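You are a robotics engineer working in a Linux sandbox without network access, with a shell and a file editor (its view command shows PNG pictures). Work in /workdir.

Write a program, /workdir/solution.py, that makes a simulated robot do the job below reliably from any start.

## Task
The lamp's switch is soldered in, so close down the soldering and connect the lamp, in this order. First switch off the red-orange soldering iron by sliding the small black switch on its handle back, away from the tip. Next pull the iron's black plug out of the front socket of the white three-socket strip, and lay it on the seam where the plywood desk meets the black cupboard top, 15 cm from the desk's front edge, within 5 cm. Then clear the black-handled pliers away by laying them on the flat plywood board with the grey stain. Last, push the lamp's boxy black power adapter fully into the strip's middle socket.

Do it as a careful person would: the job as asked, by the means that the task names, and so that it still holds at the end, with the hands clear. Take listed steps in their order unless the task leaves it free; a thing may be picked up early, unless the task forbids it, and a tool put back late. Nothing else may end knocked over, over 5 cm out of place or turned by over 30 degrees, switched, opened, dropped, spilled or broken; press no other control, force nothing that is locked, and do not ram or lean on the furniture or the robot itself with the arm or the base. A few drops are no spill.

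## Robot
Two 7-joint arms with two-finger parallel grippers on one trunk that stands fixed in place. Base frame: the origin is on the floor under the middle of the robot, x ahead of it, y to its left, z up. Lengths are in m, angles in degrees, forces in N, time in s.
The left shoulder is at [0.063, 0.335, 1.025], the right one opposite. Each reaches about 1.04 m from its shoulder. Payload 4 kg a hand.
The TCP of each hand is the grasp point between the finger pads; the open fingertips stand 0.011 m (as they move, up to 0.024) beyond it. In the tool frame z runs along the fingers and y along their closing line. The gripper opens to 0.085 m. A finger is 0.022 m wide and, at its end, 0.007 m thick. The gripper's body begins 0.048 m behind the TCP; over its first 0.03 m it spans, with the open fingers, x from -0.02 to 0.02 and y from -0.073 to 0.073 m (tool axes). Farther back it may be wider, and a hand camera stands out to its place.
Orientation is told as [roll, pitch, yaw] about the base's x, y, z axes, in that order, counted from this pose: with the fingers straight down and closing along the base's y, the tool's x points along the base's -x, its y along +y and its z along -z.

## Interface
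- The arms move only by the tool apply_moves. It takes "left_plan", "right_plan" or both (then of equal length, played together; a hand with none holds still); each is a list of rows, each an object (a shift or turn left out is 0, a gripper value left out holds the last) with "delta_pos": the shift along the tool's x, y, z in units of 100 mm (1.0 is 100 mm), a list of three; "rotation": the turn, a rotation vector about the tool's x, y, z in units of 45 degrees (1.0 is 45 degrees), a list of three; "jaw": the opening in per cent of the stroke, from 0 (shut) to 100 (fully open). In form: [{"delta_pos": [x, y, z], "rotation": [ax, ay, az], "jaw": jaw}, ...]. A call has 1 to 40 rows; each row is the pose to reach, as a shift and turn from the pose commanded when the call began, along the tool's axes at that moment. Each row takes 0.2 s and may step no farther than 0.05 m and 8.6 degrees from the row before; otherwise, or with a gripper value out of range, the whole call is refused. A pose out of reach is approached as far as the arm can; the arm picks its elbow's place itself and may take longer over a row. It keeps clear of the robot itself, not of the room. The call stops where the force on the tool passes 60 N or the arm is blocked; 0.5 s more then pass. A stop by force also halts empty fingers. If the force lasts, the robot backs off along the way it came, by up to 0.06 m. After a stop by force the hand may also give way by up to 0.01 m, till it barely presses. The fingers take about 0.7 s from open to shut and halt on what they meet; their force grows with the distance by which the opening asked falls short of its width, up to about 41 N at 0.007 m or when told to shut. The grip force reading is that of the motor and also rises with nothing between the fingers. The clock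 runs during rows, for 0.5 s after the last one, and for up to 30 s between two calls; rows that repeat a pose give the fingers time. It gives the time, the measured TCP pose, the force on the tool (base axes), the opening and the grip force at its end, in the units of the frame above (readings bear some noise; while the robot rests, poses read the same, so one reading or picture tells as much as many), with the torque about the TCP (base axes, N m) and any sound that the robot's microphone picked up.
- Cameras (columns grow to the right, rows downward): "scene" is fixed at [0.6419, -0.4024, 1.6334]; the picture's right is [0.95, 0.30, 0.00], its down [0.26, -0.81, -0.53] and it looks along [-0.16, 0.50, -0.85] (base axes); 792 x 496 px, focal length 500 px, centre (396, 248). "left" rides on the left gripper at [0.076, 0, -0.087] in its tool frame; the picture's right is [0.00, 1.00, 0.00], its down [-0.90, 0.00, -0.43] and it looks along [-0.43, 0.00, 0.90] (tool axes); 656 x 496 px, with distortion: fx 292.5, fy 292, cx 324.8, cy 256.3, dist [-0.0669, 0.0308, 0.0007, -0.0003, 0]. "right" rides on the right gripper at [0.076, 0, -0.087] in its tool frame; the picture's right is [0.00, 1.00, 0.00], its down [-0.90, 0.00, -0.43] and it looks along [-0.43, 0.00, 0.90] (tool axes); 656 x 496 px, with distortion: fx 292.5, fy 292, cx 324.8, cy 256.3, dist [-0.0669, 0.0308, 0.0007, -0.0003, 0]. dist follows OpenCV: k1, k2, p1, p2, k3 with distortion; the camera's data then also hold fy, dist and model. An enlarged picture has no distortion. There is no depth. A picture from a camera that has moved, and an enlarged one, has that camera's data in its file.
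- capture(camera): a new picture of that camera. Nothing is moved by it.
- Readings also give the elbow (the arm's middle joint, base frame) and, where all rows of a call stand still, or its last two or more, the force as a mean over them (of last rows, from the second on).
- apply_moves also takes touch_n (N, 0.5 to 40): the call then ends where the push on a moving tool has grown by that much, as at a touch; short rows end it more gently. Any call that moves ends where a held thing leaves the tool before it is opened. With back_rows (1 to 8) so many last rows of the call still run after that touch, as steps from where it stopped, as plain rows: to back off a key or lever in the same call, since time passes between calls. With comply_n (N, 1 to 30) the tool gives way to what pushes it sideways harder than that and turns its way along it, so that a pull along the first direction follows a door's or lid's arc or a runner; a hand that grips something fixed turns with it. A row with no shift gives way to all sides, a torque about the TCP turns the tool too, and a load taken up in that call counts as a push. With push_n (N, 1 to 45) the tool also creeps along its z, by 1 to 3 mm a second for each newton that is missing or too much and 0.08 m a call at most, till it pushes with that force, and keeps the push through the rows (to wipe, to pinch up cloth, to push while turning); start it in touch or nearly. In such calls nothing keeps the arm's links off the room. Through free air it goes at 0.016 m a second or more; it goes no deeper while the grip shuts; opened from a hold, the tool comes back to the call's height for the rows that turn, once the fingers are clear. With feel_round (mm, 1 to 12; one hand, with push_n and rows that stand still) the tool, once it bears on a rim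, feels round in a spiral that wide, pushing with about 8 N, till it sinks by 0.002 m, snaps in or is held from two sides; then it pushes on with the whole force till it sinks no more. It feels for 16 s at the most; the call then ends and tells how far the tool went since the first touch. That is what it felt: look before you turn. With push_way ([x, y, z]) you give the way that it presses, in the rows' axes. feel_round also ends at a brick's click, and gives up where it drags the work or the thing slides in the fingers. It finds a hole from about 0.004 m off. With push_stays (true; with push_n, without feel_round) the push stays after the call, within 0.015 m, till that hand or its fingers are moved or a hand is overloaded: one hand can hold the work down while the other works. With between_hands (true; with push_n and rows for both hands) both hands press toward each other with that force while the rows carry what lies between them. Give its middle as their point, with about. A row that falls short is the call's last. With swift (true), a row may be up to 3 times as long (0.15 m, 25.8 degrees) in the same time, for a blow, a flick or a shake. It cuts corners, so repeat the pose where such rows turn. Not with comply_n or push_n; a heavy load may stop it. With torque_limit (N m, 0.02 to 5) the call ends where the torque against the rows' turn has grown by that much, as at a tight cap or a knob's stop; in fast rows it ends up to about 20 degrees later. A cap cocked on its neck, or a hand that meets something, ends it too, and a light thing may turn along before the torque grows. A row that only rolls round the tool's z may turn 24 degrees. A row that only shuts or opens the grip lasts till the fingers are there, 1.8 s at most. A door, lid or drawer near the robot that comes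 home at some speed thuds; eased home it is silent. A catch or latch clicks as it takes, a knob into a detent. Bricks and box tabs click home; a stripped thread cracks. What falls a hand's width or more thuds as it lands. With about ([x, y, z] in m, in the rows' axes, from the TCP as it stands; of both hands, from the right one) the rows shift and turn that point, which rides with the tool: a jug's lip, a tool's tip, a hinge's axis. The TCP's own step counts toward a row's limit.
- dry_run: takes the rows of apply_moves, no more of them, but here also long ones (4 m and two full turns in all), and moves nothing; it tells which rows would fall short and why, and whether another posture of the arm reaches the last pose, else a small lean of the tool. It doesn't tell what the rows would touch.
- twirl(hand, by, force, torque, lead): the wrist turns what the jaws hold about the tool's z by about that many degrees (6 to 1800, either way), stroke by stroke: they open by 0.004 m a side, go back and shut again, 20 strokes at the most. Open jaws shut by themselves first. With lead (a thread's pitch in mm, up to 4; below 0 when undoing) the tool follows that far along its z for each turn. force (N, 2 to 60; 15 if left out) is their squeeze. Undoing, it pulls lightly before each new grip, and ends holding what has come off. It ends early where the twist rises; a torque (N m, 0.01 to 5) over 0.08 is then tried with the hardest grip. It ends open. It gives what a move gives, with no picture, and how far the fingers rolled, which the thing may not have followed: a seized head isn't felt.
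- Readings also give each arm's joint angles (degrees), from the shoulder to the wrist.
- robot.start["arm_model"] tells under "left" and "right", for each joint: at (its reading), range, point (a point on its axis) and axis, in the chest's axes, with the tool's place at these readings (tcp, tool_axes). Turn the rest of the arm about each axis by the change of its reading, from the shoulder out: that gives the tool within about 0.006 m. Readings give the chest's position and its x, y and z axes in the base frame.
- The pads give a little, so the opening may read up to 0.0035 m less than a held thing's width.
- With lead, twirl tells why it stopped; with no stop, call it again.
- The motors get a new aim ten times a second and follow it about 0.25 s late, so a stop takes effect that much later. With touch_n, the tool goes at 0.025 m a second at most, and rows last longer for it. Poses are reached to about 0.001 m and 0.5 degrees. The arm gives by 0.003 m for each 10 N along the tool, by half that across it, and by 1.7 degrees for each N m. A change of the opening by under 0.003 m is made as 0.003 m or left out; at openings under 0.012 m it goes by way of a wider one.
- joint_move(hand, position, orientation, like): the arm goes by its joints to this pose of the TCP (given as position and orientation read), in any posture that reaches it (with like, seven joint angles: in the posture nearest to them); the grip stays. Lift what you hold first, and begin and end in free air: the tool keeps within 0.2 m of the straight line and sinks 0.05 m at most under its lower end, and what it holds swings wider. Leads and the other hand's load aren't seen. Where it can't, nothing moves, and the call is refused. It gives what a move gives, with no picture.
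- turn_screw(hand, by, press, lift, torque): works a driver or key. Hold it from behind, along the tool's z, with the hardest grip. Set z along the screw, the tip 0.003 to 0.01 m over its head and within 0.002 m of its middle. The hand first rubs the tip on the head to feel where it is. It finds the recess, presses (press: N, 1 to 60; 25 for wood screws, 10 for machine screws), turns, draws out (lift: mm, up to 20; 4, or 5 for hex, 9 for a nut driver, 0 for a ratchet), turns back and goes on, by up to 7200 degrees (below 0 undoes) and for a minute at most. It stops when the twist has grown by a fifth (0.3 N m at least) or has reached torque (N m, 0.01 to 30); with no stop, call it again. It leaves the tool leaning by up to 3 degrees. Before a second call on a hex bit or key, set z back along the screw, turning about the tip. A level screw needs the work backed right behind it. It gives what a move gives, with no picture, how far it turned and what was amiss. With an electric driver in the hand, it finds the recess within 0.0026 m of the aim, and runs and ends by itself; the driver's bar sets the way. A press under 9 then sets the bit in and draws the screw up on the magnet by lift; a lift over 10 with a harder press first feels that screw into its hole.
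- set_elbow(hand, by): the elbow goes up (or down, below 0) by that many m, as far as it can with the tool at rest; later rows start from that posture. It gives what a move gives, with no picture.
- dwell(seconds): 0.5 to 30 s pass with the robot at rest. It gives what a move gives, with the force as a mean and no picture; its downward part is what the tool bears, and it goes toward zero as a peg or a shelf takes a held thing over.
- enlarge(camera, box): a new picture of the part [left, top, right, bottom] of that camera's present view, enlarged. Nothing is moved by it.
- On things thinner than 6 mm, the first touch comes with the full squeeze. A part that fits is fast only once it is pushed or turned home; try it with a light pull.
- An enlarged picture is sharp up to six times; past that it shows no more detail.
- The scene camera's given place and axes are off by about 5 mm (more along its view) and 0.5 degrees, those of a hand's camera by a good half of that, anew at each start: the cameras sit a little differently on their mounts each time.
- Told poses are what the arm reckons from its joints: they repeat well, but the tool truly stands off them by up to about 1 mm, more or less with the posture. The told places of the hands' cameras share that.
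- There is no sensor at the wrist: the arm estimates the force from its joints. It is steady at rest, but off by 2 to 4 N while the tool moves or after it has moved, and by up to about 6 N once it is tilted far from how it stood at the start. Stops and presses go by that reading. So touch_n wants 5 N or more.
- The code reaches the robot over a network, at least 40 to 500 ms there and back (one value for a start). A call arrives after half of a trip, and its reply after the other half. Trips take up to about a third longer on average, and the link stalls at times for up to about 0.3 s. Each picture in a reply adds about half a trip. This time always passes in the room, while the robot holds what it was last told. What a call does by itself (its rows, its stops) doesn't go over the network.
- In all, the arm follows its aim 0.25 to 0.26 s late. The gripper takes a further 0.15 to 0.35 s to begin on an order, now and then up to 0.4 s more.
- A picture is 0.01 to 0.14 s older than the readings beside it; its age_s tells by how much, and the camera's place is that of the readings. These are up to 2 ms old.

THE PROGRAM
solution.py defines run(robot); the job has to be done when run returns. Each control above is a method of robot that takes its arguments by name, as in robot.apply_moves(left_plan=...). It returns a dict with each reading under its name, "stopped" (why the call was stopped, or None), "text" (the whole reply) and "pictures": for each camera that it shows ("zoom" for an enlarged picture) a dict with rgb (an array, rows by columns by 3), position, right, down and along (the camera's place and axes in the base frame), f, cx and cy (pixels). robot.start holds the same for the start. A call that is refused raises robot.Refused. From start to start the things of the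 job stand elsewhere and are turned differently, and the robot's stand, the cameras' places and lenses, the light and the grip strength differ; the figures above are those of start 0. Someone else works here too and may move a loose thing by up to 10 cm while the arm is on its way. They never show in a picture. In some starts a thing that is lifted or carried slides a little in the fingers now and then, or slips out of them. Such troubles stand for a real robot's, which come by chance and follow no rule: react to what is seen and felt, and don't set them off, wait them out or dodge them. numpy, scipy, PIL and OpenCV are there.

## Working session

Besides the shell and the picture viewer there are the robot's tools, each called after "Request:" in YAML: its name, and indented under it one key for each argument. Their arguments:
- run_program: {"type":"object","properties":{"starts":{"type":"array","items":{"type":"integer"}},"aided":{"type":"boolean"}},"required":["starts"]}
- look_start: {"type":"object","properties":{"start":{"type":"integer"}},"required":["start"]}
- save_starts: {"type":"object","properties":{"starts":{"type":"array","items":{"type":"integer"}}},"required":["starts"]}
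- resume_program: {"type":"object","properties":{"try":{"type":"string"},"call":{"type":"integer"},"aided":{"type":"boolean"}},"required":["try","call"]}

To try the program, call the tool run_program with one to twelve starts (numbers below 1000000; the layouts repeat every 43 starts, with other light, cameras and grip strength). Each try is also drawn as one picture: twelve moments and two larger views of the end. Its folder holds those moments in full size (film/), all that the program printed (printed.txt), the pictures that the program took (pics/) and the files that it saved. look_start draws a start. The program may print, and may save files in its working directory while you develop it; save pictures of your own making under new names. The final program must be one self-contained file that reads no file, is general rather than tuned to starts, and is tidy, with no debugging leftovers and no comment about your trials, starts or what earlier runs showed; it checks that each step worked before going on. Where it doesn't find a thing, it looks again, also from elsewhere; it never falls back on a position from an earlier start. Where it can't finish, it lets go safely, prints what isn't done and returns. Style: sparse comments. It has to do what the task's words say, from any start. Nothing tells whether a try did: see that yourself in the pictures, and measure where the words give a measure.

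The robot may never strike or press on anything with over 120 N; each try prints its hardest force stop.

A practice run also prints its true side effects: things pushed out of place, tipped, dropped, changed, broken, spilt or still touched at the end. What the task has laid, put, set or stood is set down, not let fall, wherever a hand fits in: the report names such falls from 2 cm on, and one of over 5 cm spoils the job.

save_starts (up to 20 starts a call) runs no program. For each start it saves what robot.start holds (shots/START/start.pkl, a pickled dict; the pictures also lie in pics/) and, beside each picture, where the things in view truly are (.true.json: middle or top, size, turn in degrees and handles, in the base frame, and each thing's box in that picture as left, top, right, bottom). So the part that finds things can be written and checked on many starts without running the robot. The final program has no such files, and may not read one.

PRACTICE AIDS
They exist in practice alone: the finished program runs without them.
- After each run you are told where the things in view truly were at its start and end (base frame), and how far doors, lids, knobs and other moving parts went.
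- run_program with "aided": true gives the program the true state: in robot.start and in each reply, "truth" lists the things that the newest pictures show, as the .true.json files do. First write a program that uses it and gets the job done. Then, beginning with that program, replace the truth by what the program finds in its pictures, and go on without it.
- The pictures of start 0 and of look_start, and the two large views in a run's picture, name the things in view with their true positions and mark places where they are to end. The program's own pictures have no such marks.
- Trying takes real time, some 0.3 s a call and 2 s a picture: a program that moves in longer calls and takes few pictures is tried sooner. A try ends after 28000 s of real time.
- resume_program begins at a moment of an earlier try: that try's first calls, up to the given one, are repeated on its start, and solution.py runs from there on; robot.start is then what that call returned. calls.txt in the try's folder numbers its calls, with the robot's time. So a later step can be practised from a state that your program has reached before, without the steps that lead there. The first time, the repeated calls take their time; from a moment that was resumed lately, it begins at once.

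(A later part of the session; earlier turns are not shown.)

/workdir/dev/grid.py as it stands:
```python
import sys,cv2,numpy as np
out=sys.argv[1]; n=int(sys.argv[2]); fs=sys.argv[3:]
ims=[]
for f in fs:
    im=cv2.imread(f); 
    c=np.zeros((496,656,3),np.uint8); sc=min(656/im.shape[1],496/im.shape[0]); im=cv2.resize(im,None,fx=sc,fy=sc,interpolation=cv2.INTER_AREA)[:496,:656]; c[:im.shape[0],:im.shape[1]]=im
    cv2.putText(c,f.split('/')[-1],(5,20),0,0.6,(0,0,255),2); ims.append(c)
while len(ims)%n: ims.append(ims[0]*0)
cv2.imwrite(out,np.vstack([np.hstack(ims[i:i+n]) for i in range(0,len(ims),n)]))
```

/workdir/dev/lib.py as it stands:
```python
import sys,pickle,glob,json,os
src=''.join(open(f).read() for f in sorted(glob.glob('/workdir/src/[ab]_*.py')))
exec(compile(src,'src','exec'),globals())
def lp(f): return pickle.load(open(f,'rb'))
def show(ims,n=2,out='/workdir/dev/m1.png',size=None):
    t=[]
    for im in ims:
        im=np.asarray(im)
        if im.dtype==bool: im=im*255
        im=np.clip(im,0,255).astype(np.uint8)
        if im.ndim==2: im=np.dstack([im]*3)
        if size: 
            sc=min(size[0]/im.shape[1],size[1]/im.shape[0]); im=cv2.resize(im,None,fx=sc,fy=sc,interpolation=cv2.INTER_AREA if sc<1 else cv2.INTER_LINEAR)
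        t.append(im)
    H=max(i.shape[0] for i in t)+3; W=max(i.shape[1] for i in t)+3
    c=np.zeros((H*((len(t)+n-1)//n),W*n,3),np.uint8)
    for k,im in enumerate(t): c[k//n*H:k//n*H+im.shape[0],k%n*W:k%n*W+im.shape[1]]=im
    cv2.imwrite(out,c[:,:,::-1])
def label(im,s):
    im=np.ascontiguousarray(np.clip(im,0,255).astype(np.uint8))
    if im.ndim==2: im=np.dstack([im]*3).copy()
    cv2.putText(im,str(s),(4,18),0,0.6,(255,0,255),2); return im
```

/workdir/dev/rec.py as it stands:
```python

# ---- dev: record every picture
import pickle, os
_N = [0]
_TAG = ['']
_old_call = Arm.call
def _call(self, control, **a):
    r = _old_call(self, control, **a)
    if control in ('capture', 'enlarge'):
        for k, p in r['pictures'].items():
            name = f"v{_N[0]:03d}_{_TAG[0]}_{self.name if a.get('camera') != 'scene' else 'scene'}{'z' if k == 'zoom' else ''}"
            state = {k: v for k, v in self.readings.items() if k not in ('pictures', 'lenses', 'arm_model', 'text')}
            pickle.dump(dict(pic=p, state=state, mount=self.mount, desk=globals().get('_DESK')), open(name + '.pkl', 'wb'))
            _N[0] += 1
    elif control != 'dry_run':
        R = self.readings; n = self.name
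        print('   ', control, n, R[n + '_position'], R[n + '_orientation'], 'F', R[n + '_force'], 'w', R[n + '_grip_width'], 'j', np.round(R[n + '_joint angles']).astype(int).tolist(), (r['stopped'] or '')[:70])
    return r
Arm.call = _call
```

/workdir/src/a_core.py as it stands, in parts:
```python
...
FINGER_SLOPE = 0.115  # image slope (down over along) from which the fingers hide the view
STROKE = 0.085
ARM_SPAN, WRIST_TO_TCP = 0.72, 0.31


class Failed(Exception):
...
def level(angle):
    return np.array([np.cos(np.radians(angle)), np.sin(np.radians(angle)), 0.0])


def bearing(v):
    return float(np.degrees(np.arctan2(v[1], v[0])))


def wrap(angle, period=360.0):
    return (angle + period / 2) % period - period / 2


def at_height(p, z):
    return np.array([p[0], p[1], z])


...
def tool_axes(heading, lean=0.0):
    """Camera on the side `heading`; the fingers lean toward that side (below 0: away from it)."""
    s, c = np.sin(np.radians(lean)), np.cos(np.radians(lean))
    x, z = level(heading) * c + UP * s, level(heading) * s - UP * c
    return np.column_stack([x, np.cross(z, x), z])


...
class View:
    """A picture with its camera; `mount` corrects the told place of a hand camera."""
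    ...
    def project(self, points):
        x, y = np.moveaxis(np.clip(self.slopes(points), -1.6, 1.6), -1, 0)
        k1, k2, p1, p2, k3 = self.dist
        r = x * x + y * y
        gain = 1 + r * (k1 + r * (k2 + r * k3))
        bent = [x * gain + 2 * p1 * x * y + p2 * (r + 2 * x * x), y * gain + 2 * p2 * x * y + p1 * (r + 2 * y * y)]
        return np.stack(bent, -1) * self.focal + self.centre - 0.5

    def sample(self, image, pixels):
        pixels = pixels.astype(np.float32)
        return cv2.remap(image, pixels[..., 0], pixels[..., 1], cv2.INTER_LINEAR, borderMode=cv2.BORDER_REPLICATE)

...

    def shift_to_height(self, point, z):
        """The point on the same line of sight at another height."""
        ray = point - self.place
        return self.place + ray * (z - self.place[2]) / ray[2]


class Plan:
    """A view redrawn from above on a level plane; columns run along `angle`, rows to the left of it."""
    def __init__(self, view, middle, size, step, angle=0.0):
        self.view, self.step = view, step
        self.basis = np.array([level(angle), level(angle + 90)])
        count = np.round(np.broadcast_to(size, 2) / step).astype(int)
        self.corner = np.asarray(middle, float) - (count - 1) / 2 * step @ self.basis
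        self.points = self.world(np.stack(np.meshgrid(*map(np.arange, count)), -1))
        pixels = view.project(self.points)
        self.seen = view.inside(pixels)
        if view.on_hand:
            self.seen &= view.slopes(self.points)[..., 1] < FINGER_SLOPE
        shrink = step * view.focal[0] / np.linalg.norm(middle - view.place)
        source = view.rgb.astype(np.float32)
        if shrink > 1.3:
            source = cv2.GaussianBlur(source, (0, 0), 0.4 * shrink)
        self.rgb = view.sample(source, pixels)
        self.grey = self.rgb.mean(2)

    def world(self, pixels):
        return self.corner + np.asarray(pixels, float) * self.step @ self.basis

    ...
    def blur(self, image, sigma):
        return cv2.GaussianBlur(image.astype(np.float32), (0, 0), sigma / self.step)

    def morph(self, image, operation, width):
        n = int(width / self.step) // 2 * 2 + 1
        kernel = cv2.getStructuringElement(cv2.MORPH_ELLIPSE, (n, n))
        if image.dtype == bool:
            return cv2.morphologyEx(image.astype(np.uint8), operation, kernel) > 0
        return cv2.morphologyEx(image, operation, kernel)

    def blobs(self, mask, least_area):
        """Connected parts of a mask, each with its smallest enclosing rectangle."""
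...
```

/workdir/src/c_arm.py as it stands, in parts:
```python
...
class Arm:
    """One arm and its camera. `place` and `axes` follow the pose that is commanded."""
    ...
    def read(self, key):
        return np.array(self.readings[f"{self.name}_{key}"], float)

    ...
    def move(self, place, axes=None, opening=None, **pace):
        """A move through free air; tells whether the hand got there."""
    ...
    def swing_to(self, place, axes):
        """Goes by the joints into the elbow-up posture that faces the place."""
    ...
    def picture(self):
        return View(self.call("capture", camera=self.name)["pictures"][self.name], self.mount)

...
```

View /workdir/runs/011_start2/film.png

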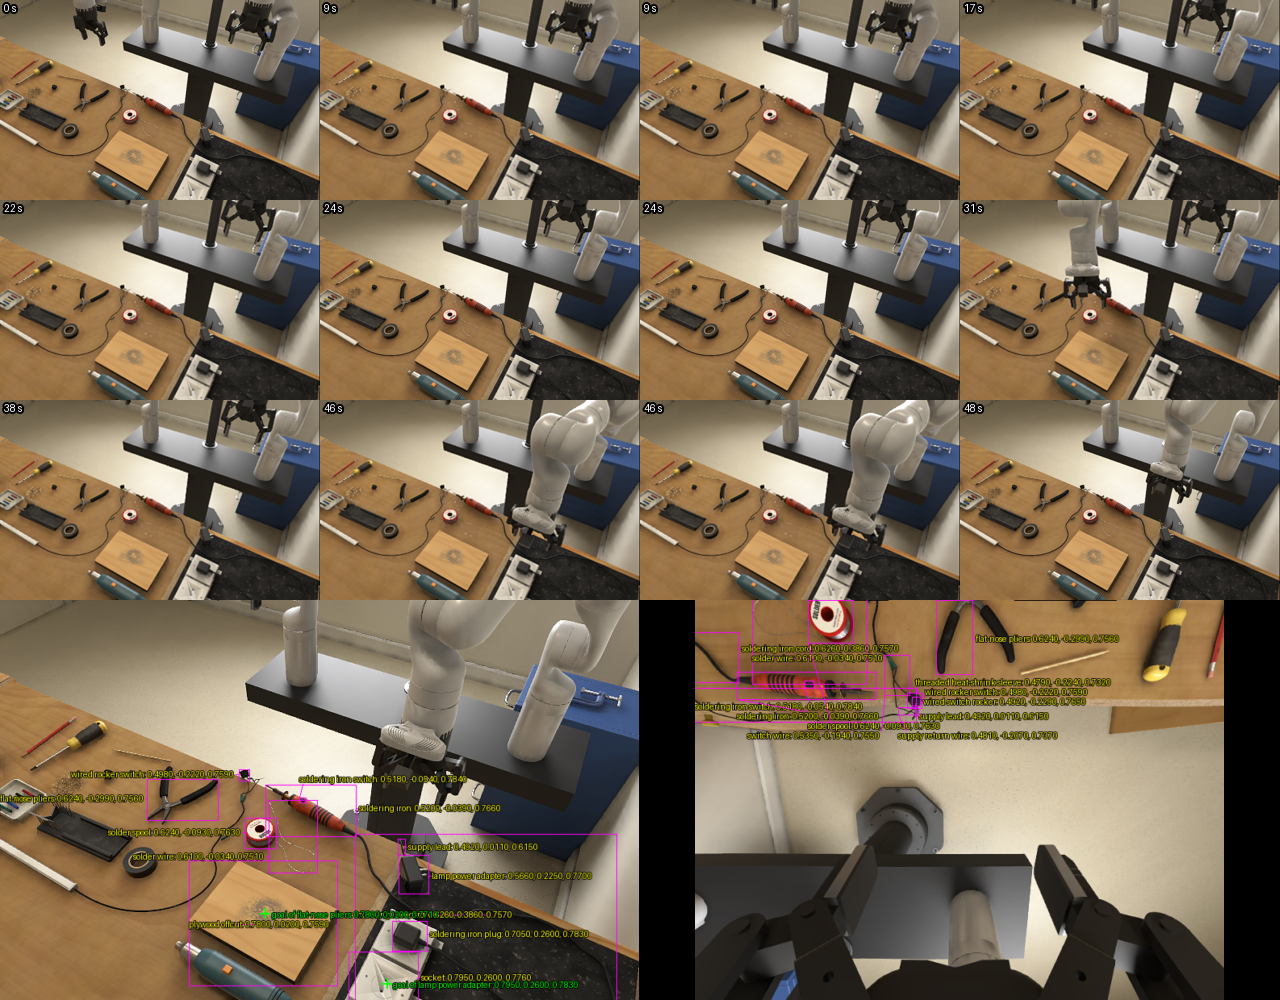

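```bash
cd /workdir && python3 - <<'E'
s=open('dev/rec.py').read()
s=s.replace("print('   ', control,","_log('   ', control,")
s=s.replace("_TAG = ['']","_TAG = ['']\ndef _log(*a):\n    with open('log.txt', 'a') as f: print(*a, file=f)")
s=s.replace("(r['stopped'] or '')[:70])","'el', np.round(R[n + '_elbow'], 2).tolist(), (r['stopped'] or '')[:110])")
open('dev/rec.py','w').write(s)
E
cat > dev/sv2.py <<'E'

def run(robot):
    readings = dict(robot.start, lenses=robot.start["pictures"])
    L, R = Arm(robot, "left", readings), Arm(robot, "right", readings)
    R.swing_to(np.array([0.45, -0.3, 1.13]), tool_axes(0, 12))
    for i, (p, h, l) in enumerate([((0.6, -0.3, 1.2), 80, 110), ((0.75, -0.3, 1.2), 90, 110), ((0.5, -0.35, 1.35), 100, 110)]):
        R.move(np.array(p), tool_axes(h, l))
        v = R.picture()
        cv2.imwrite(f'up{i}.png', v.rgb[:, :, ::-1])
E
cat src/a_core.py src/c_arm.py dev/rec.py dev/sv2.py > solution.py
```

```text
(no output)
```

Request:
run_program:
  starts: [6]
  aided: true

```text
start 6: the program ran to its end; ended at 13 s after 8 calls; force stops 0; side effects: none; picture: runs/012_start6/film.png
truly, at the start (base frame, m): soldering iron switch middle [0.468, -0.054, 0.784], slid to 0.007 (shut 0.0, open 0.007); soldering iron plug middle [0.655, 0.26, 0.783], turned -180.0 degrees; flat-nose pliers middle [0.574, -0.299, 0.756], turned -90.0 degrees; plywood offcut middle [0.73, 0.02, 0.759], turned -90.0 degrees; lamp power adapter middle [0.516, 0.225, 0.77], turned -58.0 degrees; socket middle [0.745, 0.26, 0.776], turned 180.0 degrees; wired rocker switch middle [0.448, -0.222, 0.759], turned -36.0 degrees; switch wire middle [0.485, -0.194, 0.755]; lamp return wire middle [0.483, -0.189, 0.754]; threaded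 heat-shrink sleeve middle [0.509, -0.189, 0.757], turned -147.0 degrees; wooden stick middle [0.51, -0.49, 0.752], turned -76.0 degrees
truly, at the end (base frame, m): soldering iron switch middle [0.468, -0.054, 0.784], slid to 0.007 (shut 0.0, open 0.007); soldering iron plug middle [0.655, 0.26, 0.783], turned -180.0 degrees; flat-nose pliers middle [0.574, -0.299, 0.756], turned -90.0 degrees; plywood offcut middle [0.73, 0.02, 0.759], turned -90.0 degrees; lamp power adapter middle [0.516, 0.225, 0.77], turned -58.0 degrees; socket middle [0.745, 0.26, 0.776], turned 180.0 degrees; wood filler tub middle [-0.001, 0.522, 1.255], turned -1.0 degrees
truly, parts that move: soldering iron switch slides from 0 (shut) to 7 (open) mm: 7 at the start, 7 to 7 on the way, 7 at the end; pliers handle turns from 0 (shut) to 44 (open) degrees: 41 at the start, 41 to 41 on the way, 41 at the end
```

```bash
cd /workdir/runs/012_start6 && python3 ../../dev/grid.py /workdir/dev/m1.png 3 up0.png up1.png up2.png; cat log.txt
```

```text
    joint_move right [0.4499, -0.2998, 1.13] [-0.1, 12.0, 179.9] F [-1.6, -0.4, 0.5] w 0.0851 j [-11, 2, -16, 90, 2, 76, -6] el [0.07, -0.34, 1.45] 
    apply_moves right [0.6004, -0.2999, 1.1996] [179.7, 70.0, 79.8] F [-2.0, 0.0, -0.2] w 0.0851 j [-39, 51, -20, 82, -84, 105, 127] el [0.31, -0.54, 1.29] 
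    apply_moves right [0.7456, -0.2985, 1.1995] [-179.5, 70.4, 90.2] F [0.3, 0.9, -0.8] w 0.0851 j [-21, 84, -27, 2, -85, 107, 79] el [0.45, -0.49, 1.07] 
    apply_moves right [0.7466, -0.2997, 1.1997] [-179.4, 69.8, 90.2] F [-0.9, 0.2, -0.5] w 0.0851 j [-21, 85, -27, 2, -86, 107, 79] el [0.45, -0.49, 1.07] 
    apply_moves right [0.4989, -0.3494, 1.3499] [179.4, 70.2, 99.3] F [0.8, 0.3, 0.0] w 0.0851 j [-57, 54, -61, 65, -63, 105, 92] el [0.24, -0.62, 1.28] 
```

View /workdir/dev/m1.png

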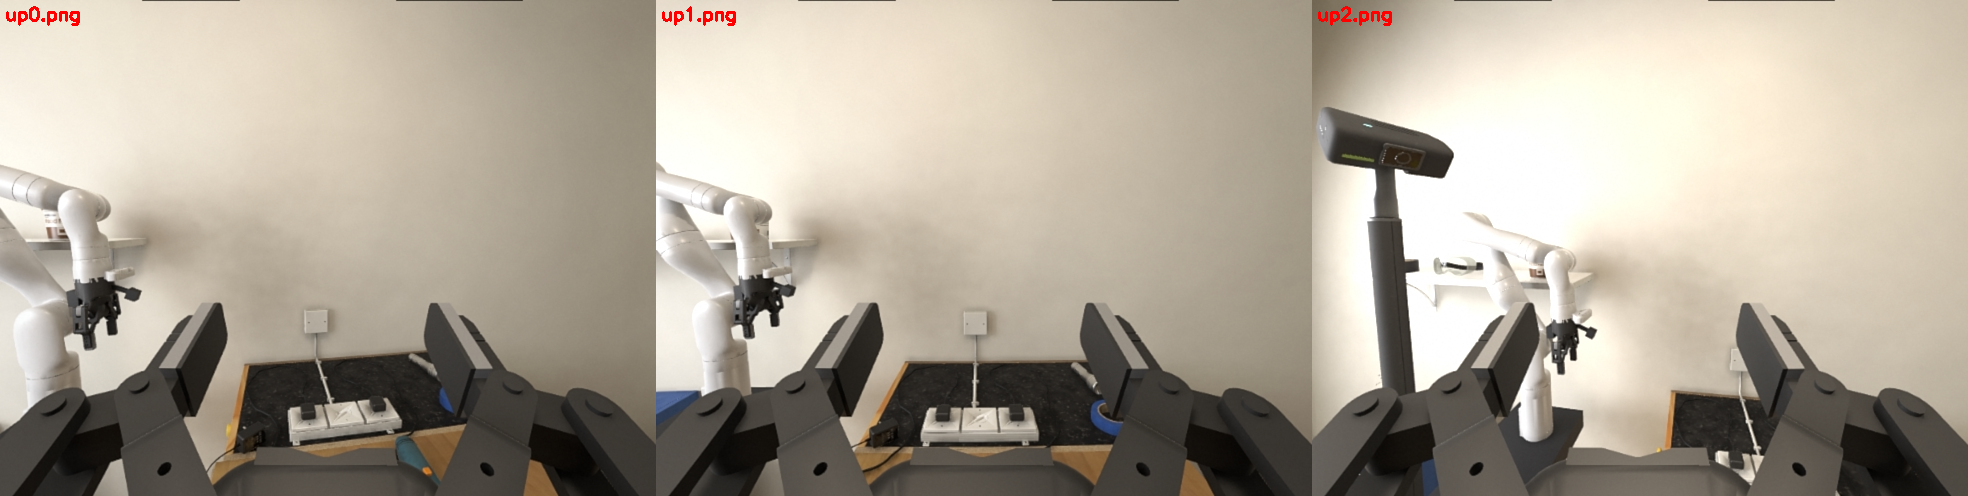

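```bash
cd /workdir && ls runs/011_start3/*.pkl | xargs -n1 basename | tr '\n' ' ' && cat > dev/v1.py <<'E'
exec(open('/workdir/dev/lib.py').read())
ims=[]
for s in [3,7,16]:
    for f in sorted(glob.glob(f'runs/011_start{s}/v00[0-3]*.pkl')):
        ims.append(label(lp(f)['pic']['rgb'],f[9:]))
show(ims,4,size=(490,372))
E
python3 dev/v1.py
```

```text
v000_ov_right.pkl v001_ov_right.pkl v002_ov_left.pkl v003_ov_left.pkl v004_ov_scene.pkl v005_pliers_right.pkl v006_pliers_rightz.pkl v007_board_right.pkl v008_board_rightz.pkl v009_iron_right.pkl v010_iron_rightz.pkl v011_iron_left.pkl v012_iron_leftz.pkl v013_adapter_left.pkl v014_adapter_leftz.pkl v015_strip_left.pkl v016_strip_leftz.pkl v017_seam_left.pkl v018_seam_leftz.pkl 
```

View /workdir/dev/m1.png

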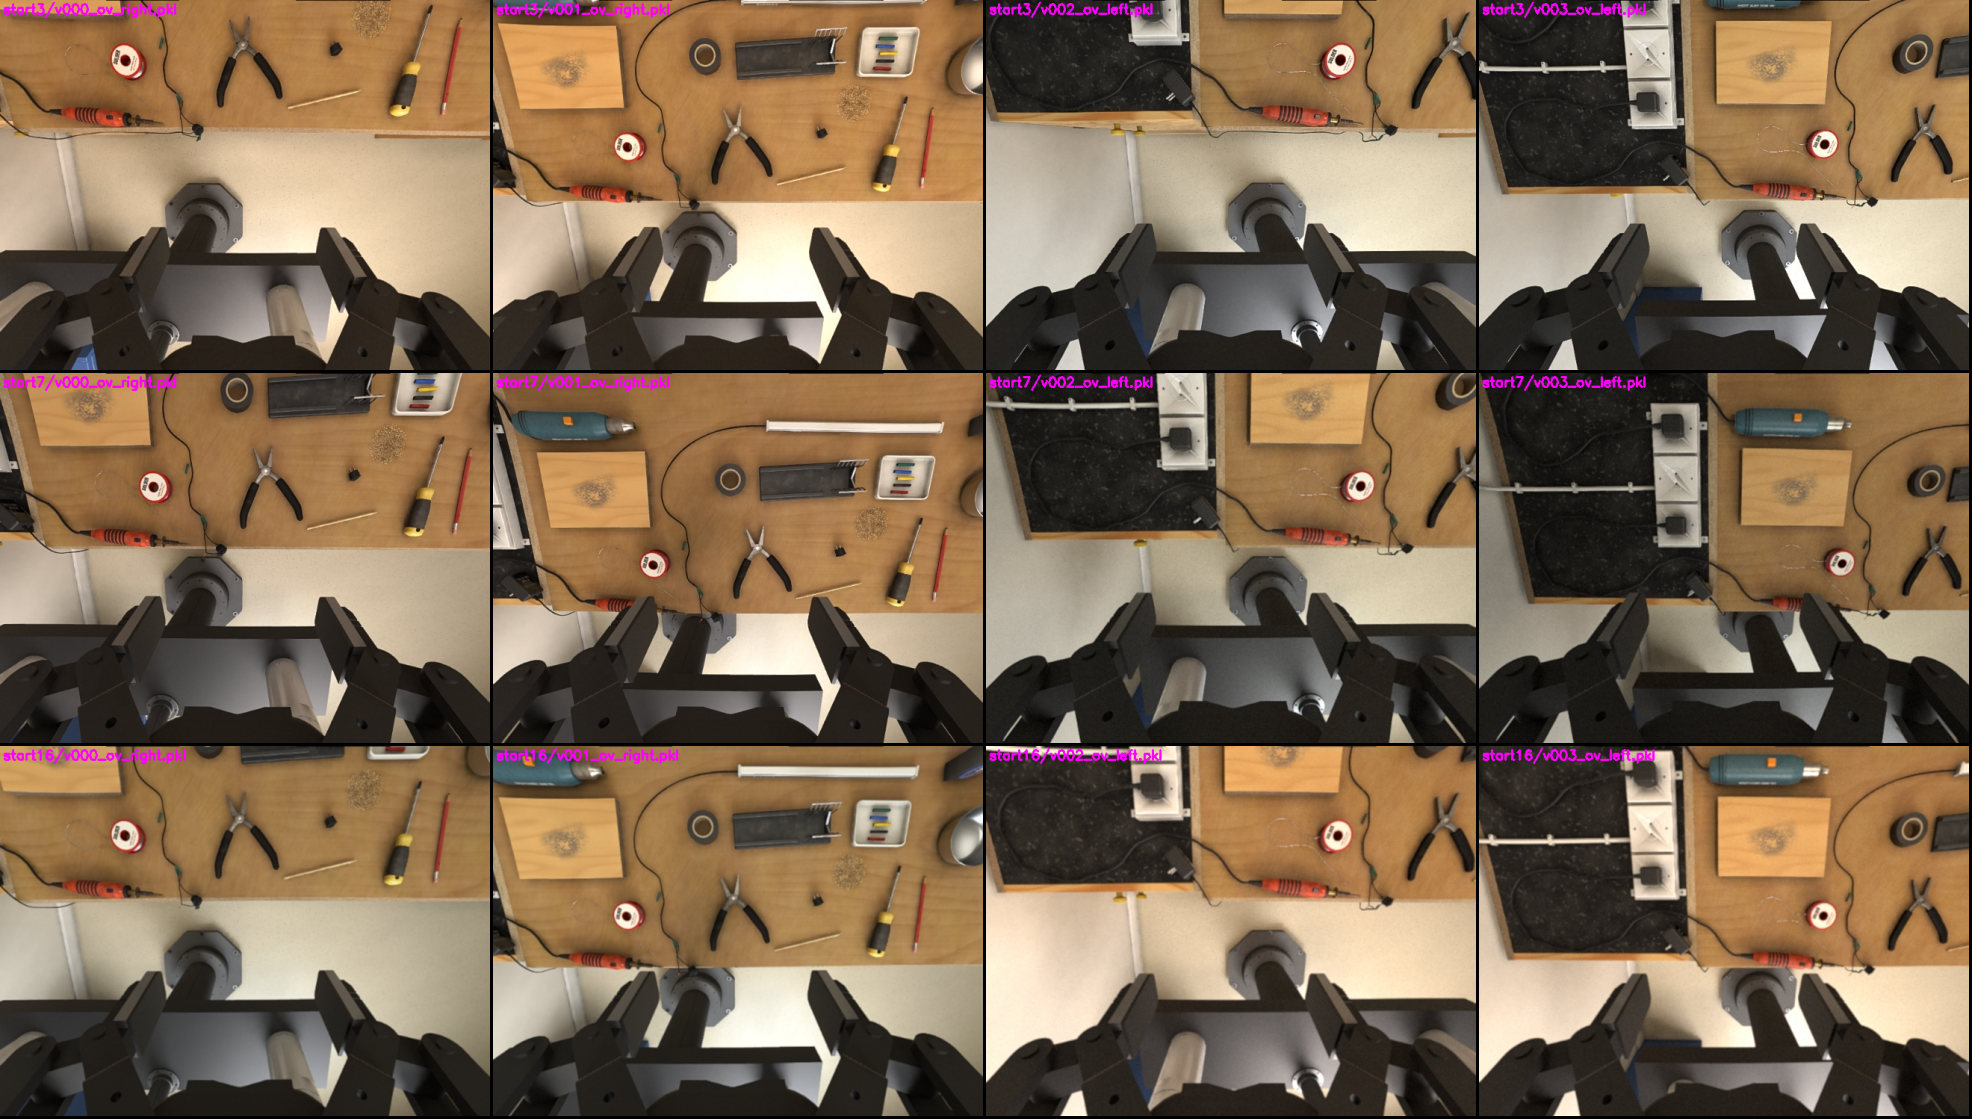

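```bash
cd /workdir && cat > dev/v1.py <<'E'
exec(open('/workdir/dev/lib.py').read())
ims=[]
for s in [2,4,7,16]:
    for k in ['010','014','016','008']:
        f=glob.glob(f'runs/011_start{s}/v{k}*.pkl')[0]
        ims.append(label(lp(f)['pic']['rgb'],f[9:]))
show(ims,4,size=(490,372))
E
python3 dev/v1.py
```

```text
(no output)
```

View /workdir/dev/m1.png

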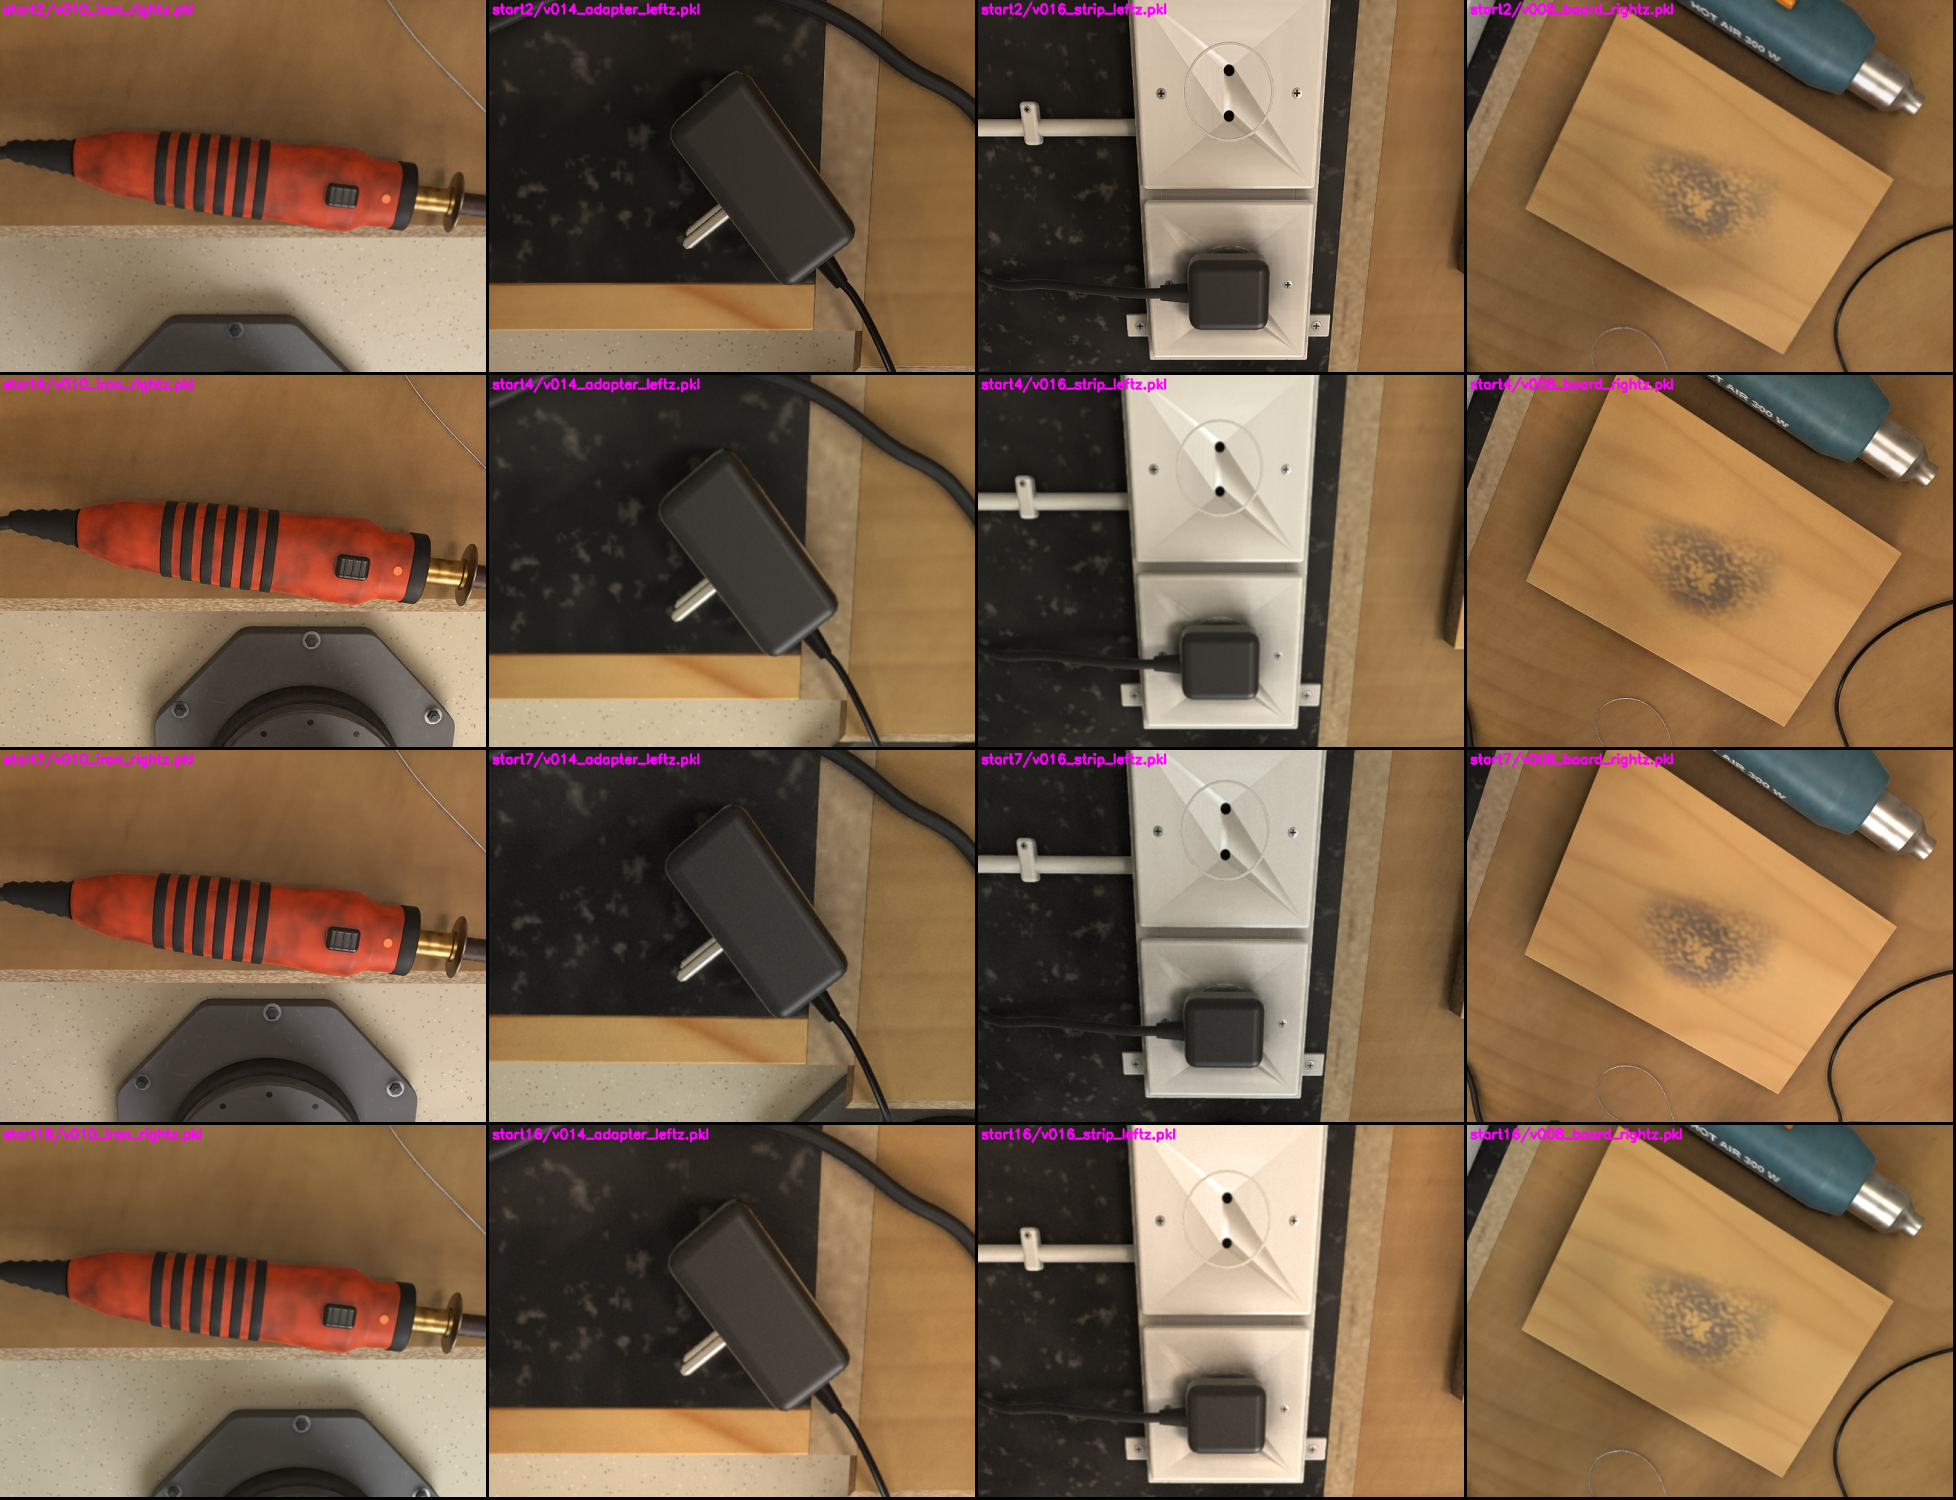

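```bash
cd /workdir && python3 - <<'E'
s=open('src/a_core.py').read()
s=s.replace('''    def shift_to_height(self, point, z):
''','''    def plan(self, z, finest):
        """All that the view shows of the plane at height z within the arms' reach."""
        height, width = self.grey.shape
        slopes = (np.array([[0, 0], [width, 0], [0, height], [width, height]]) - self.centre) / self.focal
        if self.on_hand:
            slopes[:, 1] = np.minimum(slopes[:, 1], FINGER_SLOPE)
        rays = np.c_[slopes, np.ones(4)] @ self.axes.T
        corners = self.place + rays * (self.place[2] - z) / np.maximum(-rays[:, 2:], 0.05)
        low, high = np.clip([corners.min(0)[:2], corners.max(0)[:2]], *REACHED_AREA)
        size = np.maximum(high - low, 0.05)
        return Plan(self, at_height((low + high) / 2, z), size, max(finest, np.sqrt(size.prod()) / 600))

    def shift_to_height(self, point, z):
''')
s=s.replace("ARM_SPAN, WRIST_TO_TCP = 0.72, 0.31\n","ARM_SPAN, WRIST_TO_TCP = 0.72, 0.31\nREACHED_AREA = ([0.25, -0.7], [1.1, 0.7])\n")
s=s.replace("""        self.grey = self.rgb.mean(2)
""","""        self.grey = self.rgb.mean(2)
        red, green, blue = np.moveaxis(self.rgb + 8, -1, 0)
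        self.red, self.warm = (red - green) / (red + green), (red - blue) / (red + blue)
""")
open('src/a_core.py','w').write(s)
E
cat > src/b_find.py <<'E'


# ---------------------------------------------------------------- finding things

def desk_height(first, second):
    """The level plane on which two views from different places agree best."""
    middle = (first.place + second.place) / 2

    def agreement(z):
        plans = [Plan(view, at_height(middle, z) + [0.04, 0, 0], (0.3, 0.6), 0.002) for view in (first, second)]
        a, b = (np.log(plan.grey + 10) - plan.blur(np.log(plan.grey + 10), 0.006) for plan in plans)
        ab, aa, bb = (plans[0].blur(product, 0.01) for product in (a * b, a * a + 2e-4, b * b + 2e-4))
        return np.sum((np.maximum(ab, 0) ** 2 / (aa * bb))[plans[0].seen & plans[1].seen])

    rough = max(np.arange(0.55, 0.95, 0.006), key=agreement)
    return float(max(rough + np.arange(-0.005, 0.0055, 0.001), key=agreement))
E
cat > dev/t1.py <<'E'
exec(open('/workdir/dev/lib.py').read())
import time
def V(f):
    d=lp(f); return View(d['pic'], None if 'scene' in f else np.zeros(6))
for d in sorted(glob.glob('runs/011_start*')):
    g=lambda k: V(glob.glob(f'{d}/v{k:03d}*.pkl')[0])
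    t=time.time()
    print(d, round(desk_height(g(0),g(1)),4), round(desk_height(g(2),g(3)),4), round(time.time()-t,1))
E
python3 dev/t1.py
```

```text
runs/011_start11 0.757 0.757 2.8
runs/011_start13 0.752 0.756 2.7
runs/011_start14 0.754 0.755 2.8
runs/011_start15 0.748 0.736 2.8
runs/011_start16 0.752 0.752 2.7
runs/011_start2 0.75 0.741 2.8
runs/011_start24 0.751 0.786 2.8
runs/011_start26 0.753 0.76 2.7
runs/011_start3 0.752 0.75 2.6
runs/011_start4 0.759 0.748 2.5
runs/011_start6 0.753 0.751 2.5
runs/011_start7 0.753 0.754 2.5
```

```bash
cd /workdir && cat >> src/b_find.py <<'E'


def find_iron(view, desk):
    plan = view.plan(desk + 0.018, 0.0005)
    handles = [b for b in plan.blobs(plan.morph((plan.red > 0.27) & plan.seen, cv2.MORPH_CLOSE, 0.012), 0.002)
               if 0.115 < b.length < 0.155 and 0.024 < b.width < 0.044]
    if not handles:
        return None
    handle = max(handles, key=lambda b: b.area)
    rows, columns = np.nonzero(handle.mask)
    angle = np.degrees(np.angle(np.sum((columns - columns.mean() + 1j * (rows - rows.mean())) ** 2))) / 2
    top = Plan(view, at_height(handle.centroid, desk + 0.032), (0.17, 0.07), 0.0004, angle)
    red = top.blur(top.red, 0.0005) > 0.6 * np.percentile(top.red, 90)
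    whole = top.morph(red, cv2.MORPH_CLOSE, 0.013)
    inner = top.morph(ndimage.binary_fill_holes(whole), cv2.MORPH_ERODE, 0.003)
    for spot in top.blobs(top.morph(inner & ~red, cv2.MORPH_OPEN, 0.004), 4e-5):
        offset = (spot.middle - handle.middle) @ level(angle)
        if 0.025 < abs(offset) < 0.055 and spot.length < 0.018:
            back = -np.sign(offset) * level(angle)
            ahead = np.arange(0.01, 0.045, 0.0002)
            line = view.sample(view.rgb, view.project(spot.middle - ahead[None, :, None] * back))[0].astype(float)
            neck = (line[:, 0] - line[:, 1]) > 0.5 * np.percentile(line[:, 0] - line[:, 1], 70)
            return SimpleNamespace(place=handle.middle, back=back, slider=spot.middle, set_back=ahead[neck][-1])
    return None


def find_strip(view, desk):
    plan = view.plan(desk + STRIP_HEIGHT, 0.001)
    pale = (plan.warm < 0.6 * np.percentile(plan.warm[plan.seen], 85)) & plan.seen
    for share in (0.6, 0.75, 0.45):
        white = plan.morph(pale & (plan.grey > share * np.percentile(plan.grey, 97)), cv2.MORPH_OPEN, 0.012)
        for b in plan.blobs(ndimage.binary_fill_holes(plan.morph(white, cv2.MORPH_CLOSE, 0.025)), 0.012):
            if 0.24 < b.length < 0.32 and 0.075 < b.width < 0.125:
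                return SimpleNamespace(place=b.middle, along=level(wrap(b.angle, 180)))
    return None
E
sed -i 's/^REACHED_AREA = .*/&\n\nSTRIP_HEIGHT, SOCKET_PITCH = 0.030, 0.090/' src/a_core.py
cat > dev/t1.py <<'E'
exec(open('/workdir/dev/lib.py').read())
import time
def V(f):
    d=lp(f); return View(d['pic'], None if 'scene' in f else np.zeros(6))
def tr(d):
    T={}
    for f in sorted(glob.glob(d+'/v*.pkl')):
        for t in lp(f)['state'].get('truth',[]): T[t['name']]=t
    return T
mm=lambda a: np.round(np.array(a)*1000,1).tolist()
if __name__=='__main__':
  for d in sorted(glob.glob('runs/011_start*')):
    g=lambda k: V(glob.glob(f'{d}/v{k:03d}*.pkl')[0])
    T=tr(d); out=[]
    for k in [0,1,2,3,4,9,10,12]:
        r=find_iron(g(k),0.75)
        out.append('-' if r is None else f"{mm((r.slider-T['soldering iron switch']['centre'])[:2])}{bearing(r.back):.0f}/{r.set_back*1000:.1f}".replace(' ',''))
    print(d[9:],*out)
    out=[]
    for k in [0,1,2,3,4,15]:
        r=find_strip(g(k),0.75)
        out.append('-' if r is None else f"{mm((r.place-T['socket']['centre'])[:2])}{bearing(r.along):.0f}".replace(' ',''))
    print('     strip',*out)
E
python3 dev/t1.py
```

```text
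start11 [3.9,3.1]83/27.2 [1.6,3.3]84/27.4 [3.7,-6.9]84/22.8 [-0.6,-6.8]84/22.8 - [2.4,-0.8]84/23.2 [2.4,-0.7]83/23.0 [11.8,69.2]-96/34.6
     strip - - - - - [-50.2,-16.8]0
start13 [3.4,-0.7]83/26.0 [3.6,0.1]84/25.8 [5.8,-6.4]84/22.8 - - [1.3,-0.2]83/22.6 [1.5,0.3]83/22.8 [5.0,-1.5]84/23.4
     strip - - - - [-2.6,-26.3]0 -
start14 [4.9,1.2]83/26.0 [4.2,1.1]88/25.4 [3.6,-6.5]84/38.8 [0.5,-7.7]87/32.6 - [3.0,0.2]83/23.2 [3.0,0.1]83/31.2 [4.1,-1.6]84/23.2
     strip - - - [-1.1,-4.3]0 [0.0,-15.5]2 -
start15 [2.9,-2.6]84/26.0 - [-5.2,-3.7]84/33.2 - - [2.0,-2.3]84/22.4 [2.2,-1.8]84/22.4 [3.1,-2.5]83/22.8
     strip - [-63.4,-61.8]0 - [-5.1,-19.5]0 [6.0,-31.6]1 -
start16 [0.2,5.7]84/27.4 - [-1.2,-2.9]84/22.8 [-2.8,-2.6]87/23.0 [-7.7,1.1]84/25.8 [0.5,2.3]84/23.0 [0.8,2.6]84/22.8 [-1.4,-1.8]84/44.8
     strip - - - [-5.1,-11.9]0 [-5.5,-12.7]1 -
start2 [-0.0,2.4]84/25.4 - [-1.1,-11.1]84/22.0 [-1.4,-11.3]84/35.8 - [-0.8,1.8]84/23.0 [-0.8,2.2]84/22.8 [-0.6,-4.9]84/23.2
     strip - - - - [-398.0,288.9]0 -
start24 - - [1.2,-7.9]85/21.6 - - [-1.4,-3.5]84/23.0 [-1.2,-3.5]84/22.6 [-0.0,1.4]84/23.4
     strip - - - [-1.2,-1.7]0 [-5.5,6.4]0 -
start26 [5.4,2.7]83/26.0 - [-3.5,-1.1]84/37.4 [-3.6,-0.9]84/36.2 - [3.4,1.6]84/23.0 [3.8,1.8]84/22.8 [-2.4,0.6]83/22.8
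     strip - [-11.4,-57.1]-16 - - [-12.7,-9.2]0 -
start3 [1.0,0.4]83/26.8 [1.4,0.9]84/26.8 [4.9,-2.6]84/21.8 [3.8,-2.5]83/22.2 - [-1.5,0.2]84/23.0 [-1.1,-0.1]83/33.2 [3.0,-1.0]84/22.6
     strip - - - - [-0.5,-6.1]0 -
start4 [1.4,1.1]84/26.8 - [-0.1,2.2]83/22.6 - - [-0.4,-2.6]83/23.4 [-0.2,-2.6]83/23.0 [-0.2,1.8]83/22.6
     strip - - - [-1.0,-5.5]0 [-3.7,-27.4]1 -
start6 [1.2,-0.8]84/25.8 [1.2,-1.1]88/25.6 [0.2,3.0]83/34.6 [-0.6,2.8]86/21.6 - [0.0,-0.9]84/23.0 [0.3,-0.7]84/22.8 [0.5,3.3]83/33.6
     strip - - - [-2.1,0.2]0 [-373.8,-138.5]28 -
start7 [2.5,2.5]84/26.4 - [5.7,-2.7]83/22.2 - - [0.9,-0.1]83/22.8 [1.1,0.3]83/22.8 [5.9,-0.9]84/22.8
     strip - - - [-2.0,-16.8]0 [-0.0,-6.2]3 -
```

```bash
cd /workdir && cat > dev/v1.py <<'E'
exec(open('/workdir/dev/t1.py').read().split("if __name__")[0])
ims=[]
for s,k in [(11,3),(13,3),(7,3),(16,15),(6,4),(2,4)]:
    v=V(glob.glob(f'runs/011_start{s}/v{k:03d}*.pkl')[0]); p=v.plan(0.78,0.001)
    ims+= [p.rgb*p.seen[...,None], p.rgb[...,2]/np.percentile(p.rgb[...,2][p.seen],97)*255*p.seen, np.clip(p.warm*600,0,255)]
show(ims,9,size=(215,480))
for s in [11,14,3,16,7,4]:
    v=V(glob.glob(f'runs/011_start{s}/v012*.pkl')[0]); p=v.plan(0.77,0.001)
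    print(s,np.round(np.percentile(p.red,[5,30,50,70,80,85,90,95,99]),2))
E
python3 dev/v1.py
```

```text
11 [-0.    0.01  0.07  0.11  0.12  0.12  0.16  0.37  0.43]
14 [0.04 0.05 0.1  0.15 0.16 0.16 0.19 0.4  0.47]
3 [0.02 0.04 0.09 0.14 0.15 0.15 0.17 0.39 0.46]
16 [0.05 0.06 0.15 0.17 0.17 0.18 0.2  0.41 0.48]
7 [0.01 0.03 0.07 0.14 0.14 0.15 0.16 0.39 0.46]
4 [0.02 0.04 0.12 0.14 0.15 0.15 0.17 0.39 0.46]
```

View /workdir/dev/m1.png

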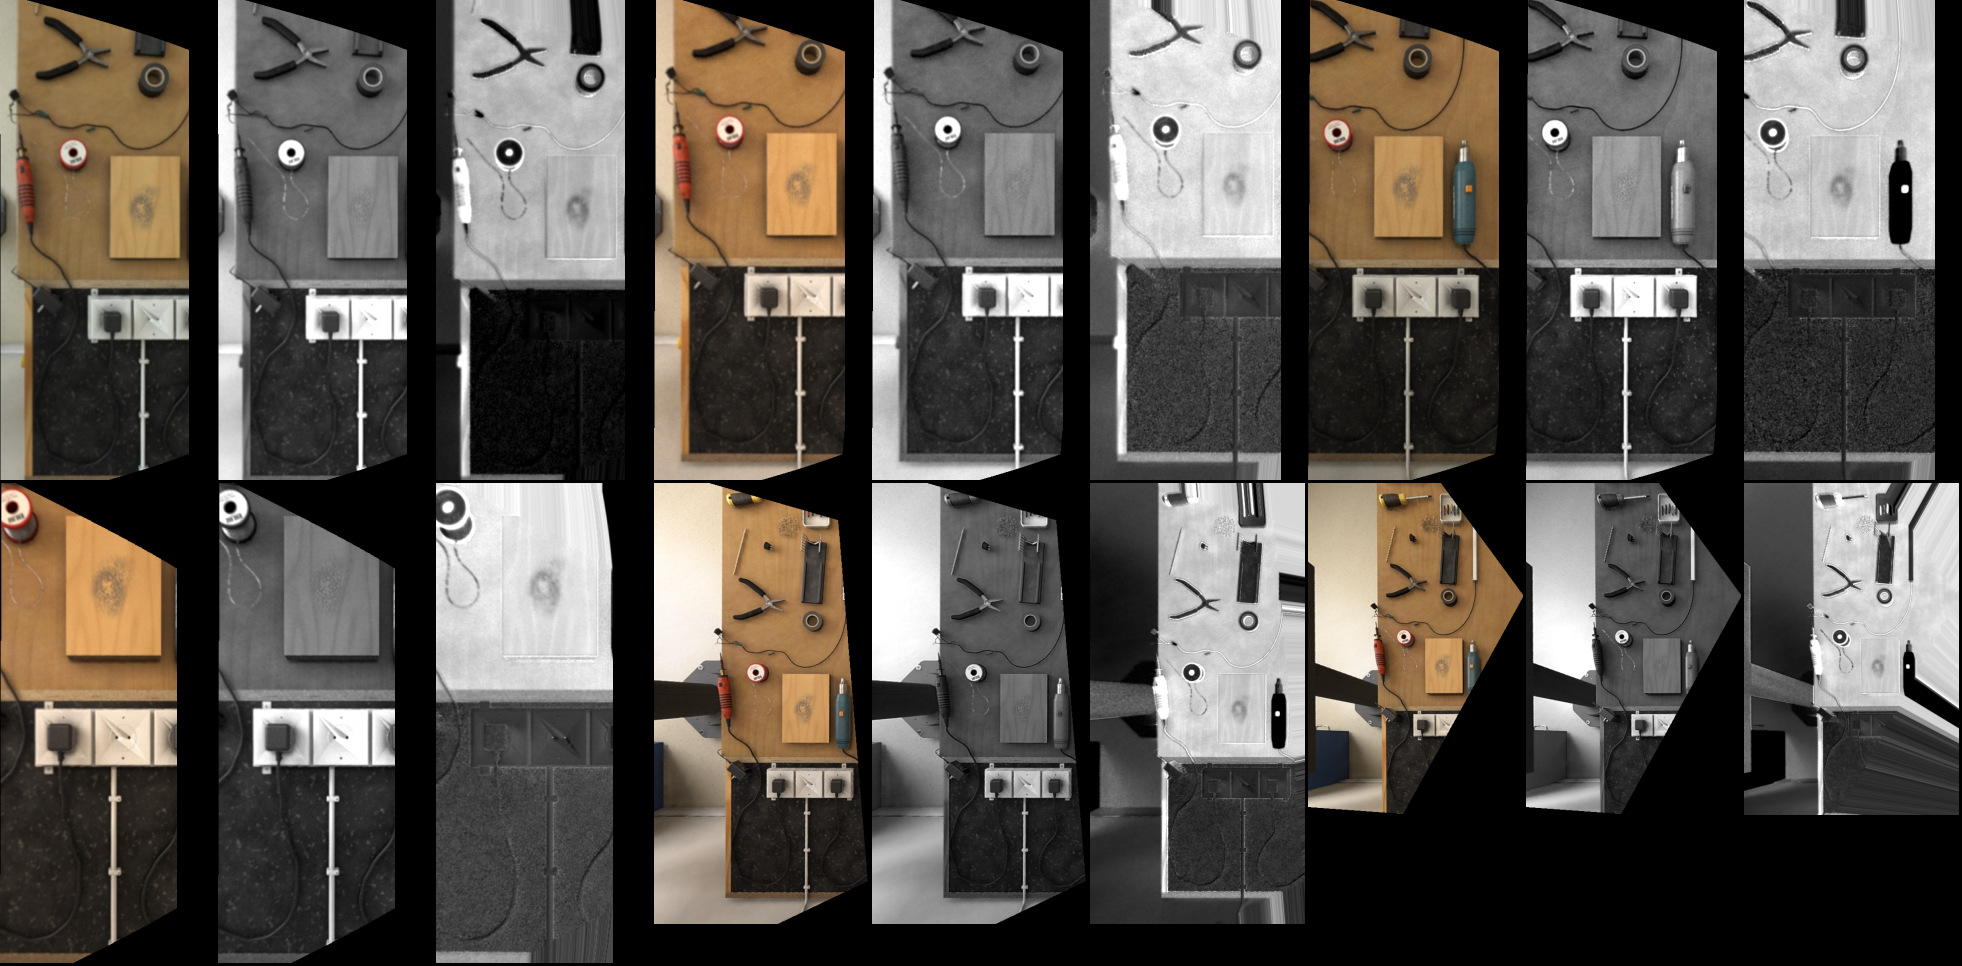

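```bash
cd /workdir/runs/006_start0 && python3 ../../dev/grid.py /workdir/dev/m1.png 3 a0.png a1z.png a2.png a2z.png r0z.png ../008_start0/j0.png
```

```text
(no output)
```

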